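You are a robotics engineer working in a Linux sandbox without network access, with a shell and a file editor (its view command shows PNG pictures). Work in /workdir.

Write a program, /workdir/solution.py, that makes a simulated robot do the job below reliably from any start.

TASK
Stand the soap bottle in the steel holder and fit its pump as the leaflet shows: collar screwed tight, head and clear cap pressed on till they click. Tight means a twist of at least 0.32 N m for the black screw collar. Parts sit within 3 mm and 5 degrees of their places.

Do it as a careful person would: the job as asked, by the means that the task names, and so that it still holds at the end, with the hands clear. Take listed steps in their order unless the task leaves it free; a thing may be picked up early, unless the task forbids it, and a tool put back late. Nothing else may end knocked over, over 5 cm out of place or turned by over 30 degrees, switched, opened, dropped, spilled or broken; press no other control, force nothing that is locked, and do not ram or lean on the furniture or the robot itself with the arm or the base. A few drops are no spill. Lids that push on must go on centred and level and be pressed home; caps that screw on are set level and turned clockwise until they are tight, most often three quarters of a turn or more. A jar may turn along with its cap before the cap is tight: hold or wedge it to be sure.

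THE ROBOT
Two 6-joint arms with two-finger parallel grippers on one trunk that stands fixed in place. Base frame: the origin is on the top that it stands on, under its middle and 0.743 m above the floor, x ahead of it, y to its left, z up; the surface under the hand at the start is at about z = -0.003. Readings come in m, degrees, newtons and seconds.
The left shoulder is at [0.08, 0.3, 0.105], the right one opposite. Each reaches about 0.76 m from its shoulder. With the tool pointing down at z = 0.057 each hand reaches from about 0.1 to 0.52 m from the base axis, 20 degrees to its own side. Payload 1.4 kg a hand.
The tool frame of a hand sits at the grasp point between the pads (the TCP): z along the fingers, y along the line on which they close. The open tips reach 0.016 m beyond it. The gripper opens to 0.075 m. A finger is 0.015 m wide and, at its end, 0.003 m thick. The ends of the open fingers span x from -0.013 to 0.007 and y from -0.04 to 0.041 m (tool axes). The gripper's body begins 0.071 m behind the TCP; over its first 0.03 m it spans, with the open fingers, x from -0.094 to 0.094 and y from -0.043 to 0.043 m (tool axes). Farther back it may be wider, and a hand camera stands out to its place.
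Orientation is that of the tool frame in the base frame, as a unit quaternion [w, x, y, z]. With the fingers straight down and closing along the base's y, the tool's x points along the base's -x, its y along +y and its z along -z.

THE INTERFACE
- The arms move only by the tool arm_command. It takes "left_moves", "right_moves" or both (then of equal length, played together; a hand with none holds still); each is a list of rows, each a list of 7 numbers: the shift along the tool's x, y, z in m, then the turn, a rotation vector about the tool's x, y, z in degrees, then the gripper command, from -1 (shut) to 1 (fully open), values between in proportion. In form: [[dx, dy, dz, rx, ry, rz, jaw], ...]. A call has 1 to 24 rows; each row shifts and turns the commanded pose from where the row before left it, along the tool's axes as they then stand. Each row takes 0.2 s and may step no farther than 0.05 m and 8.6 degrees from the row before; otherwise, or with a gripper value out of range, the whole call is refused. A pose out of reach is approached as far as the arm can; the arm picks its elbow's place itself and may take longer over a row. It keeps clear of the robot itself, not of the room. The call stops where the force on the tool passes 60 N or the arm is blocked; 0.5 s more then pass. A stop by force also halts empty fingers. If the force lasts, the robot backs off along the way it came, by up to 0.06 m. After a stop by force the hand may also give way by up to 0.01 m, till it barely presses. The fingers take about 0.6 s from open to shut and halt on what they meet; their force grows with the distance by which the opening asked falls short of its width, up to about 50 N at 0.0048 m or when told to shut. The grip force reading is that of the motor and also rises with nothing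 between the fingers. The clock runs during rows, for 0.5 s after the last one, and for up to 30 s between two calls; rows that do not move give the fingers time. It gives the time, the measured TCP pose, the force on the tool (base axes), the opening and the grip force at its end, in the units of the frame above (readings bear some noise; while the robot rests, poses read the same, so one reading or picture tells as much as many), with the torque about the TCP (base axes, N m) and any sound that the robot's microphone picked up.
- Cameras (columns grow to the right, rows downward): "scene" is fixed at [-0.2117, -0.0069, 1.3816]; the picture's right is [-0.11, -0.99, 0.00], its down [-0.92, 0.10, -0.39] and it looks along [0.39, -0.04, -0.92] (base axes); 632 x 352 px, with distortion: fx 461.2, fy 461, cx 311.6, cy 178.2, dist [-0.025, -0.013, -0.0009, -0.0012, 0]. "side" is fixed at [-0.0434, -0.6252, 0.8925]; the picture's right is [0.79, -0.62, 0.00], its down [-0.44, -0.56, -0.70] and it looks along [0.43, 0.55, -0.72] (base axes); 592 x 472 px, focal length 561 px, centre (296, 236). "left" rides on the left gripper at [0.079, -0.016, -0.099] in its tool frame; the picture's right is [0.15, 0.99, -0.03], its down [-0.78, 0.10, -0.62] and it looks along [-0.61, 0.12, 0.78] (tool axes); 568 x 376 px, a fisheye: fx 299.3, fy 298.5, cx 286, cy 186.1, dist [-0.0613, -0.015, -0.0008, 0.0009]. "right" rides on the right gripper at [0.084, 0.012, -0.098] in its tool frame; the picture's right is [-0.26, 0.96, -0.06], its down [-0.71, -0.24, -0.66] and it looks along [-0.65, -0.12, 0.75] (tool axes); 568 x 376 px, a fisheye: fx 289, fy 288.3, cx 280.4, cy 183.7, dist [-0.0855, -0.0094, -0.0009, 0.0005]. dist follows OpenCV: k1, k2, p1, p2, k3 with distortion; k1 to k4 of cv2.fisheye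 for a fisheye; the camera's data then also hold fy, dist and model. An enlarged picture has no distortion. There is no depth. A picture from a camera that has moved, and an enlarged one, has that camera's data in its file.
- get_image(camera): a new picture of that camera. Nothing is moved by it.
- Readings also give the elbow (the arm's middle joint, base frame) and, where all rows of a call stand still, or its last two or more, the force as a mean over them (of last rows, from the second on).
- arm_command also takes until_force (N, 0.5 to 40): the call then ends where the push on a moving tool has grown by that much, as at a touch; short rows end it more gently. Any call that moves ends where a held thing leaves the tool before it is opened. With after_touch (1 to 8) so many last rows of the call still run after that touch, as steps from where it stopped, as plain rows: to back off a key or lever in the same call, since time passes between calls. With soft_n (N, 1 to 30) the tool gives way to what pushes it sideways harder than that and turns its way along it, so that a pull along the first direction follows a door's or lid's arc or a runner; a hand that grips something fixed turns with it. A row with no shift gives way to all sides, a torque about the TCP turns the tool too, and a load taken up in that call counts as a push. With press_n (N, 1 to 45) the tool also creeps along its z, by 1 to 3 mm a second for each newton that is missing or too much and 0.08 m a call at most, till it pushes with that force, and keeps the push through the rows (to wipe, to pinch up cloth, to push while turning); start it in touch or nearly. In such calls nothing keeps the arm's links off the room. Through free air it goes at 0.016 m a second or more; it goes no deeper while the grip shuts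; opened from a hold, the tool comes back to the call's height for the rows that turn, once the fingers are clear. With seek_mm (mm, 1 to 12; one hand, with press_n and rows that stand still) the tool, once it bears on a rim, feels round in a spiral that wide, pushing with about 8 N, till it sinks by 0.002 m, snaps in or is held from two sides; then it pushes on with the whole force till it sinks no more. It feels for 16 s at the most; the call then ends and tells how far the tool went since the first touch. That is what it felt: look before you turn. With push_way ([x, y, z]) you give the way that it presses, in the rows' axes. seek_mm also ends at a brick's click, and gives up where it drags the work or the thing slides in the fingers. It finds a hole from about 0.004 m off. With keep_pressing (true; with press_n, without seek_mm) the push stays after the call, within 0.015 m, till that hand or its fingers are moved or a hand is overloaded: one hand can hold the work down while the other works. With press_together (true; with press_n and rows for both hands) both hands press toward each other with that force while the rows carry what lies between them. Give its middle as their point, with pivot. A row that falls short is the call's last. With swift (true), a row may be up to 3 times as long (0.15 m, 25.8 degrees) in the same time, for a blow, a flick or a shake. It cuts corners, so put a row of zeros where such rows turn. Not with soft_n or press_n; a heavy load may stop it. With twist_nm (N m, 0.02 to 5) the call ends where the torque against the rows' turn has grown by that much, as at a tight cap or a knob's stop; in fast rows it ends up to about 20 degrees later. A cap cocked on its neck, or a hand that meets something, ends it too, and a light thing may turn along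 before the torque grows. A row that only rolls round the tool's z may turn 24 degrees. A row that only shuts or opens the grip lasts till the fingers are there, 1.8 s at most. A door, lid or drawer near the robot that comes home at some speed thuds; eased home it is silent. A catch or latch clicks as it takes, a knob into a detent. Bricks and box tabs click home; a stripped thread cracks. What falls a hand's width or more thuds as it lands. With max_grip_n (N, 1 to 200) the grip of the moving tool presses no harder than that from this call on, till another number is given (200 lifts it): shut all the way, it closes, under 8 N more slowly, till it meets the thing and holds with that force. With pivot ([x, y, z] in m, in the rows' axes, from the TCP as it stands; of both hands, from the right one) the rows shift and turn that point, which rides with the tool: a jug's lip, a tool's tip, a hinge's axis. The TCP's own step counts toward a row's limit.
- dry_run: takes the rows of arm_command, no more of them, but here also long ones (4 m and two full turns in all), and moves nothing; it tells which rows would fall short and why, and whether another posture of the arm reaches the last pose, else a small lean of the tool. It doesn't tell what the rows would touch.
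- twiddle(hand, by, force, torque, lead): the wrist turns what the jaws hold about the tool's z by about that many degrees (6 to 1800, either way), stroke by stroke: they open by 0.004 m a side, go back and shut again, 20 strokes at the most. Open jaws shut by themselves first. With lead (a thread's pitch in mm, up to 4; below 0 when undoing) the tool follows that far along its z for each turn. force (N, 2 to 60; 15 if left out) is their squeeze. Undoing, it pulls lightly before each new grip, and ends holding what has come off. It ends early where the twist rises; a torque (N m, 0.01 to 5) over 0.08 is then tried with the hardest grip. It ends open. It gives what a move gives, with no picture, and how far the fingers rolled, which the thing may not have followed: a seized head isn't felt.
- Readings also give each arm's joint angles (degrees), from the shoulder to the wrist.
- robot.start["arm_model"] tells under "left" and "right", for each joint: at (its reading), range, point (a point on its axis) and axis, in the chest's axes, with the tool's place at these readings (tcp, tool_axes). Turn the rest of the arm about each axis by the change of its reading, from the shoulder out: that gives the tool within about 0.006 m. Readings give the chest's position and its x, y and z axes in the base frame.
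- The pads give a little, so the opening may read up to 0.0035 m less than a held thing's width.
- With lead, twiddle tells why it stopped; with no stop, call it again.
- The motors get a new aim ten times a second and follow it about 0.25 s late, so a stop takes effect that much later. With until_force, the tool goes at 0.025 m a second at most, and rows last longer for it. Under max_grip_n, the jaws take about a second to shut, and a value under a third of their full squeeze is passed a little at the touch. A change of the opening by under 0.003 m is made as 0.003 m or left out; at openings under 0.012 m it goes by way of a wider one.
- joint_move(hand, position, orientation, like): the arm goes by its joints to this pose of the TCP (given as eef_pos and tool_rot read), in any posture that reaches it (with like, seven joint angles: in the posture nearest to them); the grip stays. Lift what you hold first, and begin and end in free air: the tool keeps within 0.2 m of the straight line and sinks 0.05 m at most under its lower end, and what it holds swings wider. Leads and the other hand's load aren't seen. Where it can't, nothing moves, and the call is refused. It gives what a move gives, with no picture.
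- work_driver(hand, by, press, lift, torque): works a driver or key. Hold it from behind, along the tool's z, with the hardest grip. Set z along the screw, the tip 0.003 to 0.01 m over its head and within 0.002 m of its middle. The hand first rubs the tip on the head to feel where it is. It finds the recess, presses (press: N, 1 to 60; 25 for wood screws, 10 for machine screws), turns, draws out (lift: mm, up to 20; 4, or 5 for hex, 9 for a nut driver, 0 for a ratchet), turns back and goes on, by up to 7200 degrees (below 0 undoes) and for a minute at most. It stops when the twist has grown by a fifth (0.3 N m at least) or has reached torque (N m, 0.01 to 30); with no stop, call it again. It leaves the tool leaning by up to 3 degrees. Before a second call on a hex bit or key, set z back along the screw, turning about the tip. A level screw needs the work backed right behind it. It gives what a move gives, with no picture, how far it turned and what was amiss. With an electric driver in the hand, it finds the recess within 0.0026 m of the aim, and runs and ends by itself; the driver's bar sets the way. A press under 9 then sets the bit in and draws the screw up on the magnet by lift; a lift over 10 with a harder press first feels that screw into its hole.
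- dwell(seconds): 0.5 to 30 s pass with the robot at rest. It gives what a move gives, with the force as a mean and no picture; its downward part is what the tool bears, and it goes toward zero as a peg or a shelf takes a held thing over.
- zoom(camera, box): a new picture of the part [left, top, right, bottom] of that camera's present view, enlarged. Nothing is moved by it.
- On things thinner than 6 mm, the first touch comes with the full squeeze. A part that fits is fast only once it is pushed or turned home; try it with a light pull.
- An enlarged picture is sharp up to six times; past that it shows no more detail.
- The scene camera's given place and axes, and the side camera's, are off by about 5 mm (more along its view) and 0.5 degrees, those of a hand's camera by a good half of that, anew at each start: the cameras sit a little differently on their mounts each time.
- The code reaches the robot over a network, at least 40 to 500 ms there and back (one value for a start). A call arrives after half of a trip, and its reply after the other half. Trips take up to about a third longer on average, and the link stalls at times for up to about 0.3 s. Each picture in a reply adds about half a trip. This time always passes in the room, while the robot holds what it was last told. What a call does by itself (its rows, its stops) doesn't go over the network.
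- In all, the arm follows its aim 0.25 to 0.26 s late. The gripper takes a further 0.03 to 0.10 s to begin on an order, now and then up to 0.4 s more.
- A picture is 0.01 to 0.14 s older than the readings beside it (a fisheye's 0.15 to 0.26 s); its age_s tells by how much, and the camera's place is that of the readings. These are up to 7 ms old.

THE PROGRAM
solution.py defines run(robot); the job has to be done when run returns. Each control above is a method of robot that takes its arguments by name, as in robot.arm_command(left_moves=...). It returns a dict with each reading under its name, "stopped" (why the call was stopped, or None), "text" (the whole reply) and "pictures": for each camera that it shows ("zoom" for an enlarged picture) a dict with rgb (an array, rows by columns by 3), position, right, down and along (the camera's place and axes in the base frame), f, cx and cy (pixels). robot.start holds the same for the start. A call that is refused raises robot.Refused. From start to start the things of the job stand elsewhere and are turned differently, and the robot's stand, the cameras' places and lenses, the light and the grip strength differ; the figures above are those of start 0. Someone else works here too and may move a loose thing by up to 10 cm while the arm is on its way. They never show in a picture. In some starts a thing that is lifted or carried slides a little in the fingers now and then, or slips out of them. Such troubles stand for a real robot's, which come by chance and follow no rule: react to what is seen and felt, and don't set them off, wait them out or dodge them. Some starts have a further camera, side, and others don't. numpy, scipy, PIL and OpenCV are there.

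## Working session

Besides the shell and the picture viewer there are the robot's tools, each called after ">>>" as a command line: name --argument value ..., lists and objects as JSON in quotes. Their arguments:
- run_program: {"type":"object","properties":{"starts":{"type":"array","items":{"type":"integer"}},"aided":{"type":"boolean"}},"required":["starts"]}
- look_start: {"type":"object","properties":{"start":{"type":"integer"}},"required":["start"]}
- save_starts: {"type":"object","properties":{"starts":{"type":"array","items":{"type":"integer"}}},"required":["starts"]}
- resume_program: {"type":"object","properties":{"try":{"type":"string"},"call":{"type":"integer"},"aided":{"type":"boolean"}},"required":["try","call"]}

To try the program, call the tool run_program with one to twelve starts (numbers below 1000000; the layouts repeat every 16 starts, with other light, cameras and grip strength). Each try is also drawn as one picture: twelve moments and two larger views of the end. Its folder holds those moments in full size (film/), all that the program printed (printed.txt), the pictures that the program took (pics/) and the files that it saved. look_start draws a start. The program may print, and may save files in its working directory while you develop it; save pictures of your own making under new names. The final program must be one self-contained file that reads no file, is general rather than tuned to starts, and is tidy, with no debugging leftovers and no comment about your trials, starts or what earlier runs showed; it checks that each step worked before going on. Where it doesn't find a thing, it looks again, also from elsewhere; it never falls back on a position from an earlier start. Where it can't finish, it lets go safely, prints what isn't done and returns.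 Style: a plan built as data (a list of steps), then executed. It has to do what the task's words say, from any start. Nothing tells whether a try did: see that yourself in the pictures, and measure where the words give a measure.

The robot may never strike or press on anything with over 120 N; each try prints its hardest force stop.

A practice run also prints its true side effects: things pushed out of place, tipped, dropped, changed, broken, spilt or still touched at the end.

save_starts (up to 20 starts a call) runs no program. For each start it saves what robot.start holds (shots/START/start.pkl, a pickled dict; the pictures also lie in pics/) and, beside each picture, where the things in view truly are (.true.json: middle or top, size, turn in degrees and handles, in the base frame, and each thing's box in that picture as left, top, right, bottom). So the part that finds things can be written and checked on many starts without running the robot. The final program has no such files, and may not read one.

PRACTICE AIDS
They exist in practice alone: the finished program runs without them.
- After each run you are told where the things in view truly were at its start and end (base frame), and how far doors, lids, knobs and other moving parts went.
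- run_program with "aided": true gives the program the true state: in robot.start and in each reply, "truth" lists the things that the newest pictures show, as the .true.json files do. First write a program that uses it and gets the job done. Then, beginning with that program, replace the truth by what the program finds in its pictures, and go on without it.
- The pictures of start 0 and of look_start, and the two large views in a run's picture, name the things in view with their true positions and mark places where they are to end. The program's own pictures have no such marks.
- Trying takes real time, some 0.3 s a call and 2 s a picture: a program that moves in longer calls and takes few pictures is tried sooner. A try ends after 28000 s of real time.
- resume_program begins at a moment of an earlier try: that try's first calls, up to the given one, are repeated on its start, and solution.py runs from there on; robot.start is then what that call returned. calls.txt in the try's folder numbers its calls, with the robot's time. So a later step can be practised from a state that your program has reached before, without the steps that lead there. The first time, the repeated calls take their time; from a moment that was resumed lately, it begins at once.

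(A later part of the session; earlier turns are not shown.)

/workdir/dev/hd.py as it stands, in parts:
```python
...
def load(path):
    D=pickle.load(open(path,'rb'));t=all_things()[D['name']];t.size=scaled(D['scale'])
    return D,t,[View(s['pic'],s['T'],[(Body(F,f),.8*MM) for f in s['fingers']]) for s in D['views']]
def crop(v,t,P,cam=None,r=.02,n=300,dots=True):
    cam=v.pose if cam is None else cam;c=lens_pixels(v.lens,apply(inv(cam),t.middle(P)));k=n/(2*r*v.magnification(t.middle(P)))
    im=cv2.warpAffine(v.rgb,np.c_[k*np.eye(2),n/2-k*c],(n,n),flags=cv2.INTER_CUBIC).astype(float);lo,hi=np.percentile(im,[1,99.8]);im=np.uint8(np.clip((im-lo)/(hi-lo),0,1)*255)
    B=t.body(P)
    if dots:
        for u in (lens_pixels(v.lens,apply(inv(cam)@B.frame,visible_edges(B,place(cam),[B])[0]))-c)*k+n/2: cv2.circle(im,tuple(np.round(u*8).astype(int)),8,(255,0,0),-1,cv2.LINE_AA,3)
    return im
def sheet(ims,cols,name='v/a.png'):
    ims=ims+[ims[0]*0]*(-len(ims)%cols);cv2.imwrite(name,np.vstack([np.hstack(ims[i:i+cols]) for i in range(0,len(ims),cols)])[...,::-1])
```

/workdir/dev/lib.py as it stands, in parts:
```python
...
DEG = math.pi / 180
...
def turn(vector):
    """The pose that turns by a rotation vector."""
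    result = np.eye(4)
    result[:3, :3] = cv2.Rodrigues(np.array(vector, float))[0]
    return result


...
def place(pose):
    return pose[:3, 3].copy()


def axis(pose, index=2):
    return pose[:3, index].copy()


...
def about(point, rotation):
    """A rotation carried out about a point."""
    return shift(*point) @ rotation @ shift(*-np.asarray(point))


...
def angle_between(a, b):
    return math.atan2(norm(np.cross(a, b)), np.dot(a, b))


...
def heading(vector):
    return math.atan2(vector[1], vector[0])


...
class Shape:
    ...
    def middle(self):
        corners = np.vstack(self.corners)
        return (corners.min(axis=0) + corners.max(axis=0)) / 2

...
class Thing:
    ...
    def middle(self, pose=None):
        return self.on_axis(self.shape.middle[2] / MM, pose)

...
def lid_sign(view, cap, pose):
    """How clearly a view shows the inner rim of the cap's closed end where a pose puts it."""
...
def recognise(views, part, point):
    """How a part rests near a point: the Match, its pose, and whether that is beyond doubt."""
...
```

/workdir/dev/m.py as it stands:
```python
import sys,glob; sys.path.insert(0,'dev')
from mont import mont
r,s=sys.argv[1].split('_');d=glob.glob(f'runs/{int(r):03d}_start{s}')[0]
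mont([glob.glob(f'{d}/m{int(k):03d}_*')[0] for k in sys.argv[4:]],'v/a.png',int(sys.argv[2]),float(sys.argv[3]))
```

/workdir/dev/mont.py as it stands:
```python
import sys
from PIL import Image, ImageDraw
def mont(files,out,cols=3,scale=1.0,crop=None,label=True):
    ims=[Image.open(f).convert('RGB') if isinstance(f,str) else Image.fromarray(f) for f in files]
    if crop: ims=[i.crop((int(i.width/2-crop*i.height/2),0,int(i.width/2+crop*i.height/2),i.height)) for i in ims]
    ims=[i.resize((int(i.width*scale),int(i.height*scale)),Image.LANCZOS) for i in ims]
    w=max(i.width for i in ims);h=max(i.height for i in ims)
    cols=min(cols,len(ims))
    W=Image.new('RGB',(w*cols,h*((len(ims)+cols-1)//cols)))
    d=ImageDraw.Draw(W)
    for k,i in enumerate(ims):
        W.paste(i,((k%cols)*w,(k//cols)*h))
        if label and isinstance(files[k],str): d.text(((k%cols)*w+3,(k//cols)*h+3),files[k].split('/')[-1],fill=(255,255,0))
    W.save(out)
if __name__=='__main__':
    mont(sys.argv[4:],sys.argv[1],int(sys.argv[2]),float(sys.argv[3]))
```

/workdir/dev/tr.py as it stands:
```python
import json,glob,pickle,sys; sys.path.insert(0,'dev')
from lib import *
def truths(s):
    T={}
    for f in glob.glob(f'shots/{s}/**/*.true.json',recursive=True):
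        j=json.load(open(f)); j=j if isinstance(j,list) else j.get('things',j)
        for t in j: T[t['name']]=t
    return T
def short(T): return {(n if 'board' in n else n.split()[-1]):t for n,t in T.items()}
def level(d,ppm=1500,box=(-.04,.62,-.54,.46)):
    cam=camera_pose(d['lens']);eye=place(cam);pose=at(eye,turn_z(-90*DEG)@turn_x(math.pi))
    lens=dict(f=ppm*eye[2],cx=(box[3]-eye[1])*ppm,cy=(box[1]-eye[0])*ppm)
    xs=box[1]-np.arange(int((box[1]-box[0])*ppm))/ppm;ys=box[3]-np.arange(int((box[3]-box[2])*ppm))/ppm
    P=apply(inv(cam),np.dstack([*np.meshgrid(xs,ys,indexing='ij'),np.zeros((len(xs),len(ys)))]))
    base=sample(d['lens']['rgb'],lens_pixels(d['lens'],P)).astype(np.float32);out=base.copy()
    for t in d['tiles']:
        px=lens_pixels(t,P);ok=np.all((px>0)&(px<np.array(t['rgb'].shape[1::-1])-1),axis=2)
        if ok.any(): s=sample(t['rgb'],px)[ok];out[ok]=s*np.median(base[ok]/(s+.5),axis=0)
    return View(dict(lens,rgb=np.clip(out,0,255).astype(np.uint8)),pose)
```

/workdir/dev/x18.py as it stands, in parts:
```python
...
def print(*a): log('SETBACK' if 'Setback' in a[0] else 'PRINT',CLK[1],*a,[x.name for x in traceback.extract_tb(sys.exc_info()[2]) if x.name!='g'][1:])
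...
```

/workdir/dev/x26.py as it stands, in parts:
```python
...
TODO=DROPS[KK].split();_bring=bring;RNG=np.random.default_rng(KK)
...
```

```bash
cd /workdir && python3 dev/m.py 57_91 1 0.85 115 116 117; sed -n '/== set_on head/,/== set_on cap/p' runs/057_start91/log.txt | tail -17 | sed 's/  */ /g; s/array//g' | grep -v TRUE | cut -c1-150
```

```text
 meas 874 head #90 sc [0.69 0.63] [0.57 0.62] side 1.4 z 43.6 tilt 0.1 spin 0.0 P106.17 hold [0.8 0.1 9.8]
 meas 880 head #91 sc [0.72 0.65] [0.55 0.62] side 0.7 z 43.9 tilt 0.1 spin 0.1 P106.18 hold [0.8 0. 9.7]
 push 882 3 F [ 2.1 -4.2 5.2]
 meas 884 head #92 sc [0.7 0.71] [0.6 0.61] side 0.1 z 38.5 tilt 0.2 spin -1.1 P106.20 hold [0.8 0.1 9.9]
 push 893 48 F [ 0.2 0.6 27.5]
 meas 897 head #93 sc [0.68 0.73] [0.6 0.63] side 0.2 z 33.0 tilt 0.3 spin -0.9 P106.16 hold [0.7 0.1 9.9]
 meas 903 head #94 sc [0.63 0.56] [0.59 0.63] side 0.2 z 33.5 tilt 0.2 spin -0.9 P106.14 hold [15.2 0.6 32.7]
== press_on head [1338.6, 910] cpu 233 rss 354
 watch ('right', ([ 38., 15., -23., 81., -0., -0.])) ('left', ([-41., -14., 31., 18., -24., -31.]))
 meas 918 head #95 sc [0.7 0.73] [0.62 0.54] side 0.0 z 33.3 tilt 0.2 spin -0.7 P106.08 hold [16.4 -4.3 46.2]
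 meas 921 head #96 sc [0.72 0.76] [0.61 0.52] side 0.1 z 33.3 tilt 0.2 spin -0.8 P106.03 hold [10.9 0.9 29.9]
 !! [1377.5, 941] None snap
 push 941 48 click F [-5. -4.1 28.7]
 meas 946 head #97 sc [0.72 0.76] [0.61 0.52] side 0.2 z 29.0 tilt 3.6 spin -1.0 P105.99 hold [15.8 1.8 46.4]
== set_on cap [1392.0, 950] cpu 237 rss 354
```

View /workdir/v/a.png

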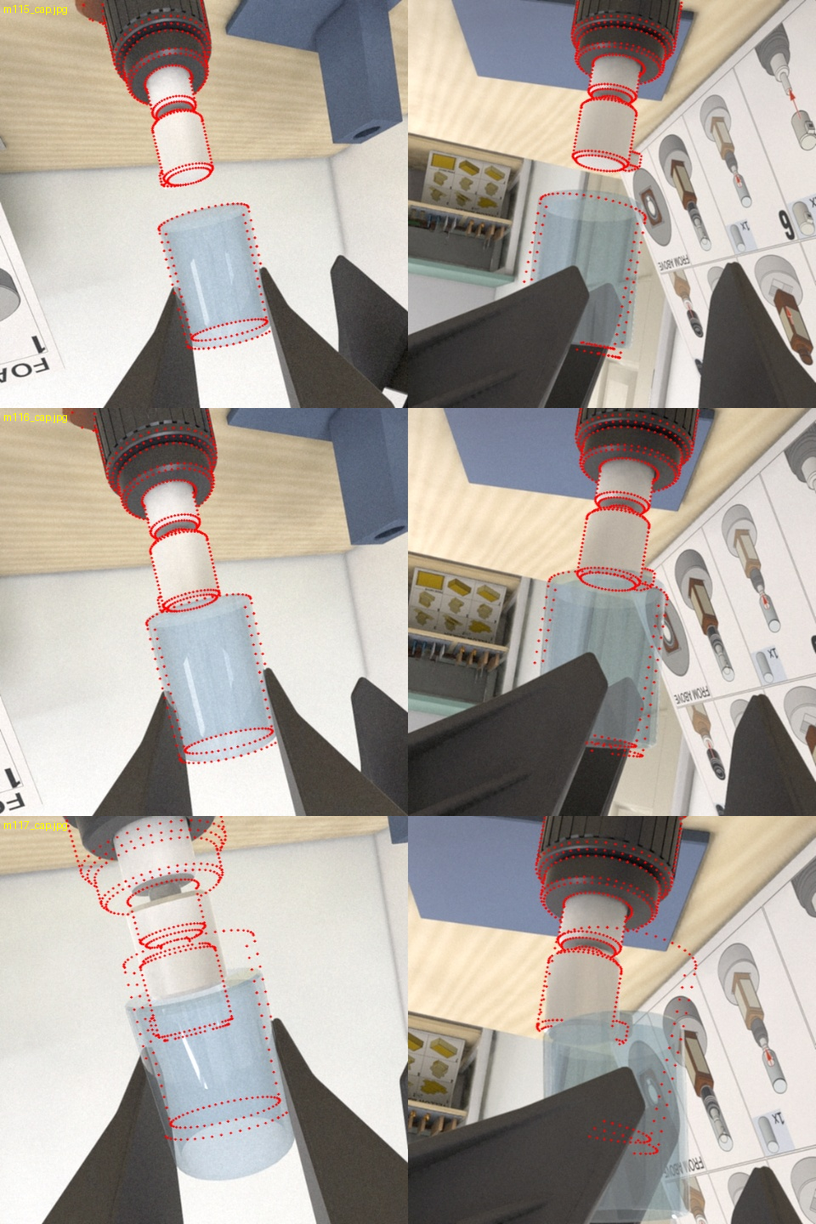

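```bash
cd /workdir && cat dev/hd.py | head -30; grep -n "def cap_shape" -A8 src/40_shape.py; ls runs/057_start91/rec*cap* runs/057_start84/rec*cap*; ls runs/057_start91/pics | wc -l;  ls runs/057_start91/pics | tail -3; sed -n '/== set_on cap/,$p' runs/057_start84/log.txt | sed 's/  */ /g; s/array//g' | grep "recog.*cap\|plan\|SETB\|side" | cut -c1-120
```

```text
import sys,time; sys.path.insert(0,'dev')
from tr import *
import lib
np.set_printoptions(precision=2,suppress=True,linewidth=190)
F=finger_shape()
def load(path):
    D=pickle.load(open(path,'rb'));t=all_things()[D['name']];t.size=scaled(D['scale'])
    return D,t,[View(s['pic'],s['T'],[(Body(F,f),.8*MM) for f in s['fingers']]) for s in D['views']]
def crop(v,t,P,cam=None,r=.02,n=300,dots=True):
    cam=v.pose if cam is None else cam;c=lens_pixels(v.lens,apply(inv(cam),t.middle(P)));k=n/(2*r*v.magnification(t.middle(P)))
    im=cv2.warpAffine(v.rgb,np.c_[k*np.eye(2),n/2-k*c],(n,n),flags=cv2.INTER_CUBIC).astype(float);lo,hi=np.percentile(im,[1,99.8]);im=np.uint8(np.clip((im-lo)/(hi-lo),0,1)*255)
    B=t.body(P)
    if dots:
        for u in (lens_pixels(v.lens,apply(inv(cam)@B.frame,visible_edges(B,place(cam),[B])[0]))-c)*k+n/2: cv2.circle(im,tuple(np.round(u*8).astype(int)),8,(255,0,0),-1,cv2.LINE_AA,3)
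    return im
def sheet(ims,cols,name='v/a.png'):
    ims=ims+[ims[0]*0]*(-len(ims)%cols);cv2.imwrite(name,np.vstack([np.hstack(ims[i:i+cols]) for i in range(0,len(ims),cols)])[...,::-1])
166:def cap_shape():
167-    shape = Shape(opaque=False).lathe((18.75, 0.2), (18.75, 49.7)).circle(16.35, 47.1)
168-    shape.walls.append(np.array([[16.35, 1], [16.35, 47]]) * MM)
169-    return shape
170-
171-
172-def board_shape():
173-    shape = Shape().solid(oblong(72.25, 86.75, 0), oblong(72.25, 86.75, 7.6))
174-    return shape.loop(oblong(72.25, 86.75, 7.6), 30).loop(oblong(72.25, 86.75, 0), 15)
runs/057_start84/rec1084_cap.pkl
runs/057_start84/rec1092_cap.pkl
runs/057_start84/rec1121_cap.pkl
runs/057_start84/rec1133_cap.pkl
runs/057_start84/rec1141_cap.pkl
runs/057_start84/rec1154_cap.pkl
runs/057_start84/rec1179_cap.pkl
runs/057_start84/rec1264_cap.pkl
runs/057_start84/rec1292_cap.pkl
runs/057_start84/rec1300_cap.pkl
runs/057_start84/rec1305_cap.pkl
runs/057_start84/rec1409_cap.pkl
runs/057_start84/rec1436_cap.pkl
runs/057_start84/rec1444_cap.pkl
runs/057_start84/rec1478_cap.pkl
runs/057_start84/rec875_cap.pkl
runs/057_start84/rec960_cap.pkl
runs/057_start84/rec968_cap.pkl
runs/057_start84/rec97_cap.pkl
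runs/057_start84/rec995_cap.pkl
runs/057_start91/rec1007_cap.pkl
runs/057_start91/rec1036_cap.pkl
runs/057_start91/rec1075_cap.pkl
runs/057_start91/rec1159_cap.pkl
runs/057_start91/rec959_cap.pkl
runs/057_start91/rec98_cap.pkl
858
998_side.png
999_scene.json
999_scene.png
 recog 875 cap #84 [0.5 0.51] sup 83 True [ 342. -308. 16.] t90 h-94
 plan cap right direct q [-30. 20. 26. 58. 29. 67.] lean 29
 meas 897 cap #89 sc [0.48 0.58] [0.62 0.63] side 5.2 z 80.0 tilt 0.6 spin -0.0 P105.72 hold [-0. -1.6 7.2]
 meas 900 cap #90 sc [0.49 0.67] [0.6 0.63] side 0.9 z 79.5 tilt 0.4 spin -0.0 P105.70 hold [-0.2 -1.5 7.4]
 meas 909 cap #91 sc [0.49 0.54] [0.52 0.6 ] side 0.9 z 64.8 tilt 0.3 spin -0.0 P105.71 hold [-0.2 -1.5 7.4]
 meas 918 cap #92 sc [0.2 0.3] [0.57 0.5 ] side 3.4 z 35.8 tilt 1.5 spin -0.0 P105.71 hold [-0.2 -1.5 7.4]
SETBACK 918 Setback in the step 'set the clear cap on the collar': the cap isn't seen where it should be. ['set_on', 'li
 recog 960 cap #94 [0.3 0.53] sup 50 False [ 343. -308. 15.] t89 h84
 recog 968 cap #95 [0.41 0.45 0.19] sup 37 True [ 341. -306. 12.] t90 h84
 planview scene 985
 recog 995 cap #96 [0.47 0.31] sup 36 True [ 337. -302. 14.] t88 h86
 plan cap right direct q [ 23. 22. 23. 61. -25. -55.] lean 29
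 meas 1018 cap #101 sc [0.39 0.33] [0.52 0.59] side 5.8 z 80.0 tilt 1.8 spin -0.0 P105.98 hold [ 1.5 -0.1 9. ]
 meas 1024 cap #102 sc [0.36 0.33] [0.52 0.62] side 0.8 z 79.9 tilt 0.1 spin -0.0 P106.06 hold [1.8 0.1 8.1]
 meas 1033 cap #103 sc [0.36 0.41] [0.56 0.53] side 1.4 z 64.8 tilt 0.5 spin -0.0 P106.05 hold [2. 0. 7.8]
 meas 1038 cap #104 sc [0.34 0.42] [0.55 0.58] side 0.5 z 65.0 tilt 0.4 spin -0.0 P106.09 hold [1.8 0.3 8.1]
SETBACK 1043 Setback in the step 'set the clear cap on the collar': the right arm: out of reach. ['set_on', 'line_up', '
 recog 1084 cap #106 [0.24 0.57] sup 45 False [ 333. -295. 14.] t91 h-98
 recog 1092 cap #107 [0.31 0.27 0.23] sup -7 True [ 333. -292. 9.] t83 h86
 planview scene 1109
 recog 1121 cap #108 [0.28 0.31] sup 4 True [177. 108. -5.] t90 h111
 recog 1133 cap #109 [0.33 0.39] sup 27 True [ 334. -293. 12.] t88 h81
 recog 1141 cap #110 [0.34 0.37 0.28] sup 25 True [ 332. -293. 13.] t88 h81
 recog 1154 cap #111 [0.24 0.31] sup -3 True [ 14. 215. 15.] t82 h-91
 planview side 1169
 recog 1179 cap #112 [0.59 0.48] sup 85 True [ 328. -292. 16.] t90 h81
 plan cap right direct q [ 23. 22. 21. 63. -21. -50.] lean 26
 meas 1202 cap #117 sc [0.43 0.3 ] [0.1 0.52] side 2.8 z 76.9 tilt 2.7 spin -0.0 P105.97 hold [ 0.9 -1.6 12.1]
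 meas 1205 cap #118 sc [0.42 0.25] [0.3 0.56] side 5.2 z 83.0 tilt 0.4 spin -0.0 P106.04 hold [ 0.7 -1.6 12.3]
 meas 1208 cap #119 sc [0.37 0.38] [0.39 0.58] side 0.9 z 76.1 tilt 1.5 spin -0.0 P106.19 hold [ 2.3 -0.8 10.6]
 meas 1213 cap #120 sc [0.37 0.38] [0.39 0.59] side 1.5 z 78.0 tilt 0.4 spin -0.0 P106.21 hold [ 2.6 -0.8 10.1]
 meas 1222 cap #121 sc [0.27 0.46] [0.54 0.61] side 1.5 z 62.9 tilt 1.1 spin -0.0 P106.14 hold [ 5.5 -1.4 11.3]
 meas 1230 cap #122 sc [0.27 0.48] [0.55 0.61] side 0.5 z 66.0 tilt 1.2 spin -0.0 P106.15 hold [ 5.4 -0.8 11.4]
SETBACK 1238 Setback in the step 'set the clear cap on the collar': the cap is not in the fingers. ['set_on', 'line_up',
 recog 1264 cap #124 [0.24 0.21] sup -8 False [ 266. -101. 106.] t78 h-165
 planview scene 1282
 recog 1292 cap #125 [0.46 0.29] sup 32 True [ 312. -233. 7.] t86 h153
 recog 1300 cap #126 [0.45 0.23 0.45] sup 50 False [ 314. -234. 7.] t86 h155
 recog 1305 cap #127 [0.35 0.46 0.5 ] sup 83 True [ 312. -231. 4.] t88 h153
 plan cap right direct q [ 31. -14. 58. 22. -34. 54.] lean 42
 meas 1328 cap #132 sc [0.35 0.58] [0.53 0.6 ] side 12.5 z 86.7 tilt 2.0 spin 0.0 P106.10 hold [ 8.1 1.1 -2. ]
 meas 1331 cap #133 sc [0.24 0.7 ] [0.54 0.62] side 4.6 z 89.1 tilt 3.0 spin 0.0 P106.09 hold [ 17.2 3.9 -10.4]
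 meas 1340 cap #134 sc [0.25 0.48] [0.47 0.5 ] side 4.3 z 85.2 tilt 1.3 spin 0.0 P106.10 hold [ 20.2 0.8 -12.9]
 meas 1349 cap #135 sc [0.28 0.48] [0.46 0.47] side 3.6 z 85.8 tilt 1.2 spin 0.0 P106.16 hold [ 20.8 -0. -13.4]
 meas 1358 cap #136 sc [0.24 0.4 ] [0.54 0.59] side 4.1 z 88.6 tilt 1.4 spin 0.0 P106.23 hold [ 26.2 3.5 -20.8]
 meas 1362 cap #137 sc [0.26 0.39] [0.48 0.51] side 14.7 z 88.8 tilt 1.5 spin 0.0 P106.28 hold [ 28.9 10.7 -36.6]
SETBACK 1362 Setback in the step 'set the clear cap on the collar': the cap can't be lined up. ['set_on', 'line_up']
 recog 1409 cap #139 [0.34 0.36] sup 23 True [ 260. -382. 30.] t3 h175
 planview scene 1426
 recog 1436 cap #140 [0.39 0.44] sup 49 False [ 263. -379. 21.] t176 h-161
 recog 1444 cap #141 [0.49 0.32 0.33] sup 53 True [ 262. -377. 22.] t177 h152
 plan cap right LAYOVER 90 q [ -2. 24. 23. 70. -16. -32.] lean 30
 recog 1478 cap #147 [0.54 0.49] sup 80 True [ 282. -490. 9.] t90 h47
 plan cap right direct q [-18. 25. 21. 60. -25. -58.] lean 29
 meas 1502 cap #152 sc [0.35 0.44] [0.39 0.58] side 9.8 z 81.5 tilt 1.9 spin 0.0 P106.30 hold [-1.5 -0.1 9.9]
 meas 1507 cap #153 sc [0.44 0.64] [0.52 0.57] side 2.5 z 73.4 tilt 0.1 spin 0.0 P106.25 hold [ 1.4 -1.4 6.5]
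 meas 1511 cap #154 sc [0.45 0.61] [0.48 0.58] side 1.2 z 76.5 tilt 0.6 spin 0.0 P106.24 hold [ 1.2 -1.5 6.7]
 meas 1520 cap #155 sc [0.44 0.55] [0.52 0.54] side 1.8 z 65.7 tilt 0.1 spin 0.0 P106.23 hold [ 1.2 -1.5 6.7]
 meas 1528 cap #156 sc [0.45 0.58] [0.59 0.54] side 2.0 z 64.5 tilt 0.3 spin 0.0 P106.22 hold [ 1. -1.5 7.1]
 meas 1536 cap #157 sc [0.44 0.56] [0.59 0.54] side 1.1 z 64.6 tilt 0.2 spin 0.0 P106.24 hold [ 1.1 -1.5 7. ]
 meas 1541 cap #158 sc [0.44 0.59] [0.58 0.56] side 1.0 z 65.4 tilt 0.1 spin 0.0 P106.25 hold [ 0.9 -1.5 7.1]
 meas 1544 cap #159 sc [0.45 0.59] [0.58 0.54] side 0.4 z 65.0 tilt 0.2 spin 0.0 P106.24 hold [ 0.9 -1.5 7.2]
 meas 1548 cap #160 sc [0.54 0.52] [0.45 0.6 ] side 1.4 z 30.0 tilt 2.1 spin 0.0 P106.29 hold [ 1. -0.3 6.8]
 meas 1553 cap #161 sc [0.5 0.59] [0.47 0.58] side 1.5 z 29.8 tilt 0.5 spin 0.0 P106.27 hold [ 1.2 -0.4 6.5]
 meas 1557 cap #162 sc [0.54 0.59] [0.47 0.63] side 0.2 z 30.5 tilt 0.1 spin 0.0 P106.30 hold [ 1.2 -0.5 6.6]
 meas 1561 cap #163 sc [0.5 0.57] [0.52 0.57] side 0.9 z 19.8 tilt 0.8 spin 0.0 P106.50 hold [ 1.3 -0.3 6.5]
 meas 1571 cap #164 sc [0.56 0.5 ] [0.61 0.47] side 0.1 z 20.1 tilt 0.7 spin 0.0 P106.59 hold [37.3 1.1 23.6]
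 meas 1585 cap #165 sc [0.55 0.51] [0.51 0.67] side 0.4 z 20.0 tilt 0.6 spin 0.0 P106.42 hold [22.8 4.3 56. ]
 meas 1588 cap #166 sc [0.6 0.5] [0.55 0.68] side 0.3 z 20.0 tilt 0.7 spin 0.0 P106.34 hold [12.5 2.1 38.3]
 meas 1601 cap #167 sc [0.56 0.5 ] [0.54 0.66] side 0.5 z 18.8 tilt 0.8 spin 0.0 P106.33 hold [17.1 0.6 48. ]
```

```bash
cd /workdir && cat > dev/cp.py <<'E'
import sys; sys.path.insert(0,'dev')
from hd import *
def both(t,p): return p,about(t.middle(p),turn(math.pi*axis(p,0)))@p
if __name__=='__main__':
  ims=[]
  for f in sys.argv[1:]:
    D,t,V=load('runs/%s_cap.pkl'%f);m,P,sure=recognise(V,t,D['point'])
    print(f,int(heading(axis(P))/DEG),sure,np.array([[lid_sign(v,t,w) for v in V] for w in both(t,P)]).ravel()*100,'view angle',[int(angle_between(axis(P),place(v.pose)-t.middle(P))/DEG) for v in V])
    ims+=[crop(v,t,P,r=.036,n=360,dots=False) for v in V[:2]]
  sheet(ims,4)
E
python3 dev/cp.py 057_start84/rec97 057_start84/rec875 057_start91/rec1036 057_start91/rec1075
```

```text
057_start84/rec97 -94 True [ 9.38 12.25  0.62  1.53] view angle [96, 47]
057_start84/rec875 -94 True [11.04 11.69  1.    2.55] view angle [97, 48]
057_start91/rec1036 -1 True [4.45 9.41 1.12 2.04] view angle [120, 83]
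057_start91/rec1075 78 True [41.39 12.08  1.52  1.79] view angle [83, 48]
```

View /workdir/v/a.png

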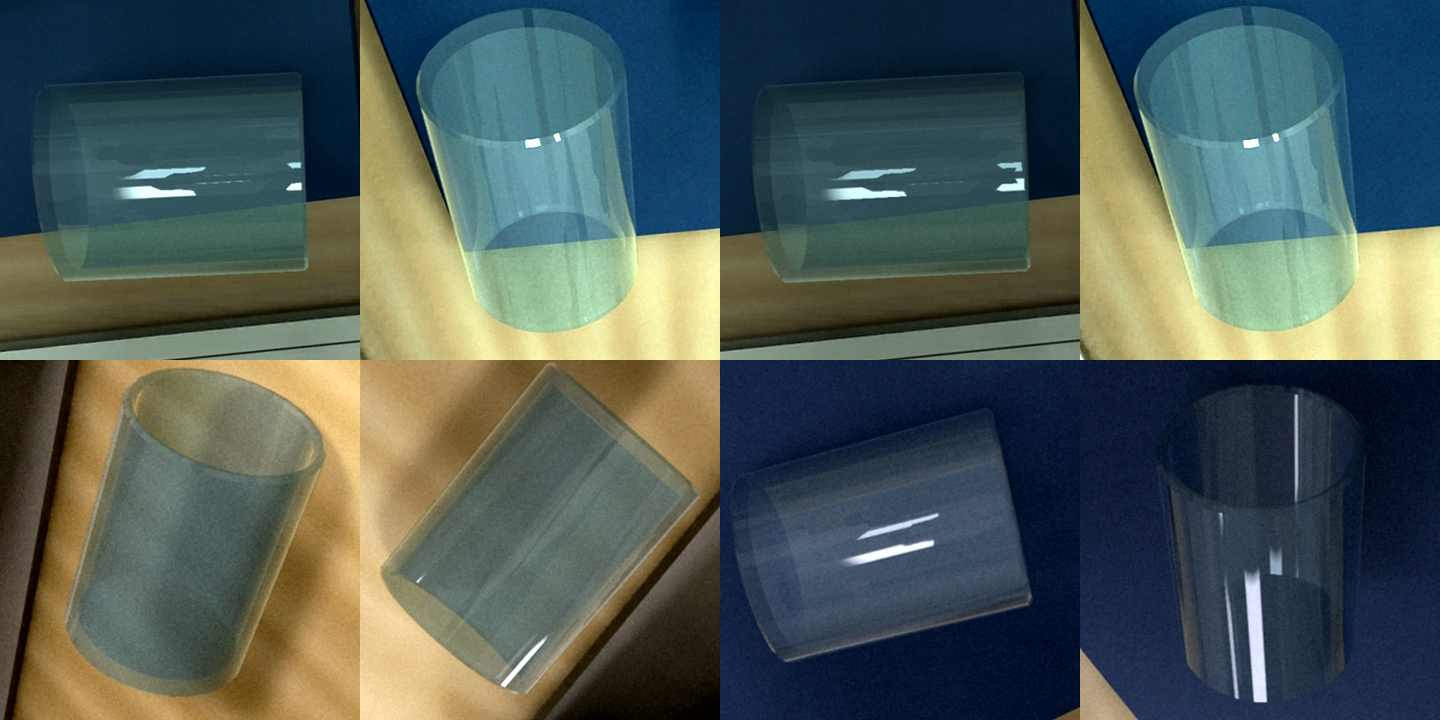

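```bash
cd /workdir; python3 dev/m.py 57_84 2 0.75 91 92 103 104; grep -A3 "SETBACK 918" runs/057_start84/log.txt | grep TRUE | sed 's/  */ /g'; grep -B12 "== set_on cap" runs/057_start84/log.txt | grep -m1 TRUE | sed 's/  */ /g'
```

```text
TRUE holder[254 -98 7] y-3 t0 bottle[ 0 0 48] y87 t0 pump[ 0 0 72] y74 t0 collar[ 0 0 101] y-43 t0 head[ 0 -3 139] y-3 t3 cap[ 82 -205 10] y173 t90
TRUE holder[254 -98 7] y-3 t0 bottle[-1 -1 48] y87 t0 pump[-1 -1 72] y75 t0 collar[ -1 -1 101] y-43 t0 head[ -1 -3 139] y-4 t1 cap[ 86 -211 11] y102 t90
```

View /workdir/v/a.png

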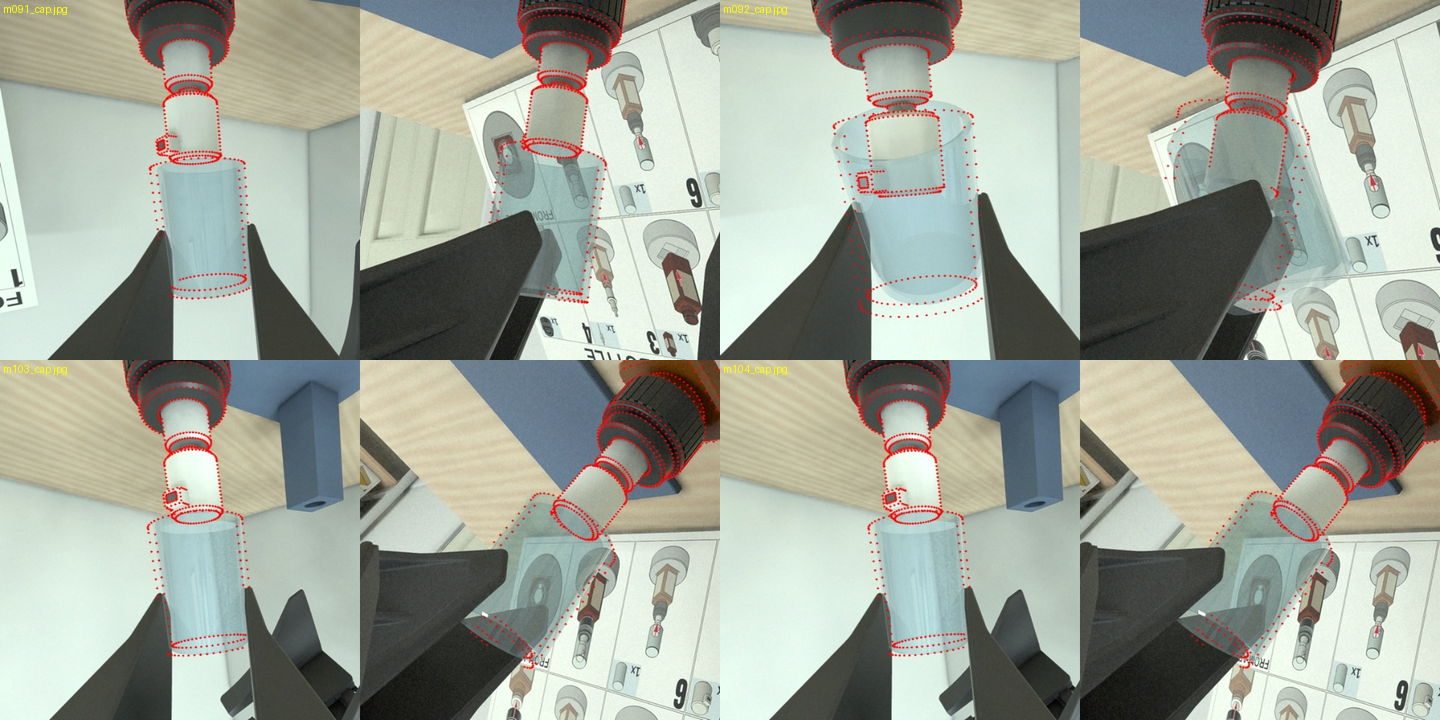

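```bash
cd /workdir; grep -v "^TRUE" runs/057_start92/log.txt | sed 's/  */ /g; s/array//g; s/ P10[0-9.]*//' | cut -c1-125 | awk 'NR<6 || (NR>8 && NR<38)'; grep -n "def head_shape" -A9 src/40_shape.py
```

```text
 planview scene 19
survey [15.6, 21] leaflet[2 7 9] t0/0 holder[-4 5 8] t3/0 rack[-6 4 8] t0/0 board[-3 8 8] t0/0 bottle[ 1 11 2] t12/0 pump[-5 
survey [15.6, 23] leaflet[2 7 9] t0/0 holder[-4 5 8] t3/0 rack[-6 4 8] t0/0 board[-3 8 8] t0/0 bottle[ 1 11 2] t12/0 pump[-5 
 planview scene 86
calib 15 [0.76 0.63 0.7 ] [0.49 0.69 0.75] least 0.5872708557424186
== set_on bottle [211.3, 120] cpu 71 rss 366
 recog 127 bottle #4 [0.65 0.63] sup 233 True [290. 149. 51.] t0 h81
 plan bottle left direct q [-34. 0. 26. 53. -4. 21.] lean 12
 meas 132 bottle #5 sc [0.69] at [289.8 149. 51.4] t0 hold [17.5 0.5 70.4]
 meas 134 bottle #6 sc [0.68] at [289.8 149.3 50.6] t0 hold [10.8 1.8 47.1]
 meas 136 bottle #7 sc [0.63] at [289.7 149.6 50.5] t0 hold [ 5.6 -1.5 27.6]
 meas 138 bottle #8 sc [0.57] at [288.8 148.5 50.3] t0 hold [ 2. -1.7 8.5]
 gripped 43.7
 meas 145 bottle #9 sc [0.6] at [287.4 150.8 88.7] t2 hold [1. 0.7 8.6]
 !! [262.1, 146] stopped in row 4 (left hand): the held thing left the tool; the commanded pose is now the measured one None
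SETBACK 147 Setback in the step 'stand the bottle in the holder': the bottle is not in the fingers. ['set_on', 'bring', 'brin
 stood down 151
 recog 161 holder #10 [0.8 0.86] sup 225 True [324. 47. 5.] t0 h-8
== set_on bottle [284.5, 161] cpu 83 rss 366
 planview scene 176
 recog 183 bottle #11 [0.66 0.58] sup 193 True [383. 138. 15.] t96 h-46
 plan bottle left LAYOVER 90 q [-28. 27. 2. 52. -3. 20.] lean 9
 meas 190 bottle #12 sc [0.6] at [382. 139.6 13. ] t96 hold [24.5 3. 70.6]
 meas 192 bottle #13 sc [0.58] at [383.3 140.2 12.6] t96 hold [19.6 1.4 45.8]
 meas 194 bottle #14 sc [0.57] at [383.1 140.1 13.2] t96 hold [17.2 -0.4 25.5]
 meas 196 bottle #15 sc [0.59] at [382. 139. 13.9] t96 hold [15.1 -0.6 5.4]
 gripped 44.1
 meas 200 bottle #16 sc [0.57] at [381.1 140.1 48.6] t97 hold [11.8 0.4 4. ]
 recog 215 bottle #17 [0.65 0.59] sup 192 True [322. 446. 10.] t90 h-30
 plan bottle left direct q [12. 36. 1. 74. 18. 42.] lean 26
 meas 221 bottle #18 sc [0.63] at [318.3 448.3 11. ] t91 hold [-16. -1.5 53.4]
 meas 223 bottle #19 sc [0.65] at [317.9 449.5 11.1] t91 hold [-8.8 0.1 27.7]
 meas 225 bottle #20 sc [0.63] at [317.6 449.4 11.4] t91 hold [0.5 0.4 7.2]
 gripped 43.7
156:def head_shape():
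157-    shape = Shape().lathe((8.87, 0), (10.05, 1.15), (10.05, 19.85), (8.87, 21)).circle(5.35, 0)
158-    shape.solid(block((0, 14.35), (-3.8, 3.8), (14.3, 19.35)))
159-    nozzle, mouth = (oblong(*sides)[:, [2, 0, 1]] + [0, 0, 16.83]
160-                     for sides in ((3.8, 2.5, 14.35), (2.35, 1.4, 14.75)))
161-    for corner in nozzle:
162-        shape.line(corner - [0.5, 0, 0], corner - [4.3, 0, 0], 4)
163-    return shape.loop(nozzle, 4).loop(mouth, 5)
164-
165-
```

```bash
cd /workdir && grep -v "^TRUE" runs/057_start92/log.txt | sed 's/  */ /g; s/array//g; s/ P10[0-9.]*//' | cut -c1-125 | awk 'NR>=38' | sed '/SETBACK 354/q' | grep -v push; echo ...; sed -n '/DROPPED collar/,$p' runs/057_start92/log.txt | sed 's/  */ /g; s/array//g; s/ P10[0-9.]*//; s/head\[.*//; s/spin -*0.0//' | grep "TRUE\|side\|recog.*collar\|plan \|watch\|SETB" | cut -c1-135 | head -34
```

```text
 meas 228 bottle #21 sc [0.63] at [320.7 449.4 45.7] t91 hold [1.2 1. 4.3]
 watch ('left', ([-59., -9., 46., 2., 44., -26.])) ('right', ([ 28., 19., 7., 57., 46., -81.]))
 meas 236 bottle #22 sc [0.63 0.61] [0.82 0.79] side 6.3 z 51.0 tilt 1.3 spin 0.1 hold [1.5 0.7 4.2]
 meas 241 bottle #23 sc [0.6 0.62] [0.83 0.82] side 0.8 z 51.1 tilt 0.2 spin 0.1 hold [1.5 0.8 4.3]
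 meas 244 bottle #24 sc [0.64 0.6 ] [0.83 0.79] side 0.7 z 36.7 tilt 0.4 spin -0.0 hold [1.5 0.7 4.3]
 meas 248 bottle #25 sc [0.54 0.65] [0.81 0.8 ] side 1.1 z 28.0 tilt 4.6 spin 0.6 hold [1.1 0.6 3. ]
 meas 252 bottle #26 sc [0.58 0.68] [0.78 0.8 ] side 0.7 z 15.8 tilt 5.5 spin 0.2 hold [1. 0.7 3. ]
 meas 256 bottle #27 sc [0.62 0.62] [0.79 0.79] side 0.9 z 15.2 tilt 5.6 spin 0.2 hold [0.9 0.6 3.1]
 meas 259 bottle #28 sc [0.63 0.63] [0.83 0.79] side 1.1 z 32.1 tilt 5.7 spin 0.2 hold [0.9 0.4 3.2]
 meas 268 bottle #29 sc [0.65 0.6 ] [0.78 0.79] side 2.0 z 36.1 tilt 0.3 spin 0.2 hold [0.8 0.5 3.2]
 meas 276 bottle #30 sc [0.63 0.61] [0.78 0.79] side 0.7 z 36.3 tilt 0.2 spin 0.1 hold [0.8 0.5 3.2]
 meas 280 bottle #31 sc [0.6 0.63] [0.76 0.76] side 2.4 z 31.6 tilt 1.2 spin 1.9 hold [0.2 0.7 2.4]
 meas 284 bottle #32 sc [0.51 0.39] [0.59 0.75] side 4.9 z 32.2 tilt 1.9 spin 3.3 hold [-0. 0.6 1.5]
 meas 287 bottle #33 sc [0.64 0.66] [0.59 0.77] side 2.7 z 33.6 tilt 4.7 spin 3.6 hold [-0.5 0.7 1.6]
 meas 296 bottle #34 sc [0.63 0.65] [0.72 0.79] side 1.1 z 36.3 tilt 0.4 spin 0.2 hold [-0.5 0.8 1.4]
 meas 304 bottle #35 sc [0.64 0.64] [0.74 0.78] side 1.3 z 35.5 tilt 0.3 spin -0.4 hold [-0.5 0.7 1.5]
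 meas 312 bottle #36 sc [0.64 0.64] [0.72 0.78] side 0.9 z 35.5 tilt 0.1 spin -0.2 hold [-0.5 0.6 1.5]
 meas 316 bottle #37 sc [0.56 0.64] [0.8 0.78] side 10.8 z 34.2 tilt 4.4 spin 0.3 hold [-0.4 0.8 1.4]
 meas 319 bottle #38 sc [0.6 0.63] [0.77 0.77] side 10.1 z 35.0 tilt 4.2 spin 0.6 hold [-0.6 0.8 1.4]
 meas 325 bottle #39 sc [0.65 0.64] [0.75 0.78] side 0.8 z 36.1 tilt 0.4 spin -0.5 hold [-0.5 0.6 1.4]
 meas 329 bottle #40 sc [0.57 0.64] [0.79 0.77] side 11.8 z 35.8 tilt 3.9 spin -0.3 hold [-0.5 0.8 1.3]
 meas 332 bottle #41 sc [0.62 0.64] [0.74 0.77] side 12.0 z 36.0 tilt 4.0 spin 0.0 hold [-0.4 0.8 1.4]
 meas 338 bottle #42 sc [0.65 0.64] [0.71 0.78] side 0.8 z 35.3 tilt 0.3 spin -0.7 hold [-0.5 0.7 1.4]
 meas 342 bottle #43 sc [0.58 0.63] [0.8 0.77] side 12.2 z 35.2 tilt 4.0 spin -0.6 hold [-0.5 0.9 1.3]
 meas 345 bottle #44 sc [0.62 0.63] [0.74 0.76] side 12.0 z 35.2 tilt 3.9 spin -0.2 hold [-0.4 0.8 1.4]
 meas 354 bottle #45 sc [0.65 0.64] [0.73 0.79] side 0.3 z 36.2 tilt 0.4 spin -0.9 hold [-0.5 0.7 1.5]
SETBACK 354 Setback in the step 'stand the bottle in the holder': the bottle doesn't go in. ['set_on', 'lower']
...
TRUE holder[320 50 8] y-9 t0 bottle[ 1 -1 49] y-9 t0 pump[ 0 -2 74] y15 t0 collar[ 103 -107 -3] y-67 t180 
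SETBACK 576 Setback in the step 'set the collar on the neck': the collar is not in the fingers. ['set_on', 'bring', 'bring', 'travel', 
TRUE holder[320 50 8] y-9 t0 bottle[ 1 -1 49] y-9 t0 pump[ 0 -2 74] y15 t0 collar[ 103 -107 -3] y-67 t180 
 recog 615 collar #81 [0.55 0.6 ] sup 109 False [428. -60. 1.] t179 h-143
 recog 622 collar #82 [0.44 0.5 0.5 ] sup 172 True [429. -59. 3.] t1 h124
 plan collar left direct q [-44. 50. -32. 54. 4. -12.] lean 19
 watch ('left', ([-44., 15., -18., 77., 1., -2.])) ('right', ([ 68., -25., 39., 19., -25., 63.]))
 meas 646 collar #87 sc [0.4 0.47] [0.79 0.74] side 8.8 z 62.5 tilt 0.7  hold [2.4 1.6 2.5]
 meas 650 collar #88 sc [0.43 0.46] [0.79 0.74] side 0.5 z 53.7 tilt 1.1  hold [1.6 1.3 3.5]
 meas 659 collar #89 sc [0.45 0.37] [0.72 0.73] side 1.3 z 4.7 tilt 0.4  hold [1.1 1.5 4.2]
 meas 665 collar #90 sc [0.47 0.37] [0.59 0.72] side 1.2 z 5.9 tilt 0.9  hold [1.2 1.5 4.2]
 meas 672 collar #91 sc [0.45 0.36] [0.49 0.67] side 1.3 z 6.2 tilt 0.9  hold [1. 1.5 4.1]
 meas 680 collar #92 sc [0.47 0.36] [0.46 0.59] side 1.6 z 6.3 tilt 0.3  hold [1.1 1.5 4.1]
 meas 688 collar #93 sc [0.43 0.4 ] [0.47 0.62] side 1.7 z 6.1 tilt 0.6  hold [1. 1.5 4.1]
 meas 692 collar #94 sc [0.42 0.34] [0.64 0.74] side 3.0 z 2.3 tilt 1.8  hold [0.5 1.5 4.5]
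 meas 695 collar #95 sc [0.44 0.35] [0.75 0.76] side 3.9 z 3.4 tilt 3.5  hold [-0.5 1.5 4.4]
 meas 704 collar #96 sc [0.44 0.38] [0.44 0.49] side 2.9 z 7.2 tilt 0.8  hold [-0.9 1.6 4.5]
 meas 713 collar #97 sc [0.44 0.42] [0.47 0.41] side 2.0 z 7.2 tilt 0.6  hold [-1.4 1.8 5.6]
 meas 721 collar #98 sc [0.4 0.38] [0.69 0.44] side 3.2 z 5.0 tilt 0.5  hold [-1.2 1.7 5.3]
 meas 730 collar #99 sc [0.44 0.38] [0.54 0.36] side 3.1 z 6.0 tilt 1.4  hold [-1.4 1.7 5.8]
 meas 738 collar #100 sc [0.44 0.4 ] [0.53 0.36] side 3.0 z 6.4 tilt 0.9  hold [-1.1 1.8 5.7]
SETBACK 738 Setback in the step 'set the collar on the neck': the collar can't be lined up. ['set_on', 'lower', 'line_up']
TRUE holder[320 50 8] y-9 t0 bottle[ 0 0 49] y-9 t0 pump[-10 5 109] y29 t17 collar[-68 371 -3] y-4 t180 
 recog 775 collar #102 [0.46 0.49] sup 112 False [256. 418. 5.] t1 h-47
 recog 781 collar #103 [0.46 0.46 0.46] sup 151 False [256. 420. 8.] t14 h89
 recog 788 collar #104 [0.47 0.42 0.46] sup 144 False [256. 419. 7.] t14 h137
 plan collar left direct q [ 40. -19. 58. 28. -5. -22.] lean 24
 watch ('left', ([-41., 10., -13., 71., -12., 29.])) ('right', ([ 30., -19., 34., 28., 45., -32.]))
 meas 811 collar #109 sc [0.42 0.27] [0.22 0.15] side 1.0 z 59.1 tilt 0.8  hold [ 2. -0.8 9.4]
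SETBACK 811 Setback in the step 'set the collar on the neck': the pump isn't seen where it should be. ['set_on', 'measure']
TRUE holder[320 50 8] y-9 t0 bottle[ 0 0 49] y-9 t0 pump[-10 5 109] y29 t17 collar[-65 370 -3] y-4 t180 
 recog 850 collar #111 [0.45 0.52] sup 116 False [258. 418. 5.] t11 h134
 recog 858 collar #112 [0.5 0.47 0.44] sup 160 True [259. 419. 5.] t14 h46
 plan collar left direct q [ 31. 5. 34. 54. 10. -46.] lean 10
```

```bash
cd /workdir
cat src/50_fit.py; ls runs/*/rec*_cap.pkl | wc -l; ls runs/*/rec*_collar.pkl | wc -l; df -h /workdir | tail -1
```

```text
# ---------------------------------------------------------------- laying shapes over pictures

# score: the share of edge points that are borne out; scores: the same by view and body;
# support: the number of such points beyond what chance would give
Match = namedtuple("Match", "values score scores support")


def visible_edges(body, eye, bodies, screens=()):
    """The edge points of a body, and their tangents, that neither bodies nor screens hide."""
    points, tangents = body.shape.outline(apply(inv(body.frame), eye))
    covers = [(other, -0.15 * MM) for other in bodies] + list(screens)
    for other, margin in covers:
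        back = inv(other.frame)
        shown = ~other.shape.hides(apply(back @ body.frame, points), apply(back, eye), margin)
        points, tangents = points[shown], tangents[shown]
    return points, tangents


def edge_pixels(lens, frame, points, tangents):
    """Pixels and picture normals of edge points; the frame leads into the camera's."""
    pixels = lens_pixels(lens, apply(frame, points))
    along = unit(lens_pixels(lens, apply(frame, points + 1e-5 * tangents)) - pixels)
    return pixels, along[:, ::-1] * [1, -1]


def fit(views, arrange, spread, reaches=(8, 5, 3, 2), start=None):
    """Finds the values for which bodies' edges lie best on those of the pictures.

    arrange(values) gives the views' camera poses and the bodies. The values are expected to
    lie within `spread` of zero. Each round looks for edges within its reach, in pixels.
    """
    spread = np.asarray(spread, float)
    values = np.zeros(len(spread)) if start is None else np.array(start, float)
    for number, reach in enumerate((*reaches, None)):
        cameras, bodies = arrange(values)
        if number % 3 == 0:
            edges = {(v, b): visible_edges(body, place(cameras[v]), bodies, view.screens(cameras[v]))
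                     for v, view in enumerate(views) for b, body in enumerate(bodies)}
        varied = [arrange(values + 1e-3 * step) for step in np.diag(spread)] if reach else []
        rows, tally = [], np.zeros((len(views), len(bodies), 2))
        for (v, b), (points, tangents) in edges.items():
            view, frame = views[v], inv(cameras[v]) @ bodies[b].frame
            pixels, normals = edge_pixels(view.lens, frame, points, tangents)
            shown = view.holds(pixels)
            if shown.sum() < 4:
                continue
            points, pixels, normals = points[shown], pixels[shown], normals[shown]
            offsets, clear = view.nearest_edges(pixels, normals, reach or 3)
            seen = apply(frame, points)
            blur = math.hypot(1.1, 0.2 * MM * view.lens["f"] / np.median(norm(seen, axis=1)))
            tally[v, b] = np.sum(clear * np.exp(-(offsets / blur) ** 2)), len(points)
            if reach:
                moved = lens_pixels(view.lens, seen[:, None] + 1e-6 * np.eye(3)) - pixels[:, None]
                slopes = np.einsum("nij,nj->ni", moved, normals) / 1e-6
                changes = np.array([(inv(c[v]) @ o[b].frame - frame)[:3].ravel() for c, o in varied])
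                levers = slopes[:, :, None] * np.c_[points, np.ones(len(points))][:, None]
                rows.append(np.c_[levers.reshape(-1, 12) @ changes.T / 1e-3, offsets,
                                  clear / (4 * blur ** 2 + reach ** 2)])
        if rows:
            table = np.vstack(rows)
            slopes, offsets, trust = table[:, :-2], table[:, -2], table[:, -1]
            step = np.zeros(len(spread))
            for _ in range(5):
                weights = trust / (1 + ((slopes @ step - offsets) / (0.35 * reach)) ** 2)
                step = np.linalg.solve(slopes.T * weights @ slopes + np.eye(len(spread)),
                                       slopes.T @ (weights * offsets) - values / spread)
            values = values + step * spread
    met, count = tally[..., 0], tally[..., 1]
    return Match(values, met.sum() / (count.sum() + 10), met / (count + 10), np.sum(met - 0.3 * count))


def edge_scores(view, bodies, span, shrink, screened=True):
    """How well bodies' edges meet a picture's, for each shift within a span of shrunk pixels."""
    maps, window = view.edge_maps(shrink), (2 * span + 1, 2 * span + 1)
    screens = view.screens(view.pose) if screened else []
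    found = [edge_pixels(view.lens, inv(view.pose) @ body.frame,
                         *visible_edges(body, place(view.pose), bodies, screens)) for body in bodies]
    pixels, normals = (np.vstack(part) for part in zip(*found))
    directions = np.round(np.arctan2(normals[:, 1], normals[:, 0]) / math.pi * len(maps)) % len(maps)
    cells = np.c_[directions, (pixels + 0.5) / shrink][view.holds(pixels)].astype(int)
    cells = set(map(tuple, cells.tolist()))
    return sum((cv2.getRectSubPix(maps[direction], window, cell) for direction, *cell in cells),
               np.zeros(window, np.float32)) / 255 / (len(cells) + 10)


def outline_scores(view, body, colour, span, shrink):
    """The same for its outline: along what share of it the inside is nearer to the colour."""
    hull = cv2.convexHull(np.float32(view.pixels(apply(body.frame, body.shape.points)) / shrink))[:, 0]
    low = hull.min(axis=0)
    size = np.minimum(hull.max(axis=0) - low, 200).astype(int) + 2
    stencil = cv2.fillConvexPoly(np.zeros(size[::-1], np.float32), np.int32((hull - low) * 16), 1, 8, 4)
    window = cv2.warpAffine(view.patches(colour, shrink), np.c_[np.eye(2), span + 0.5 - low],
                            size + 2 * span)
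    return cv2.matchTemplate(window, stencil, cv2.TM_CCORR) / cv2.arcLength(hull, True)


def summit(scores, shrink):
    """The best of such scores and its shift in pixels, small shifts being favoured a little."""
    away = np.linspace(-1, 1, len(scores)) ** 2
    _, best, _, where = cv2.minMaxLoc(scores * (1 - 0.04 * (away + away[:, None])))
    return best, (np.array(where) - len(scores) // 2) * shrink


def slide(view, bodies, point, reach):
    """The shift across the line of sight, within a reach, that best lays bodies near a point on a picture."""
    scale = view.magnification(point)
    shrink = max(2, round(reach * scale / 30))
    _, moved = summit(edge_scores(view, bodies, int(reach * scale / shrink) + 1, shrink), shrink)
    return view.pose[:3, :2] @ moved / scale
248
107
/dev/vda        252G   13G   69G  16% /
```

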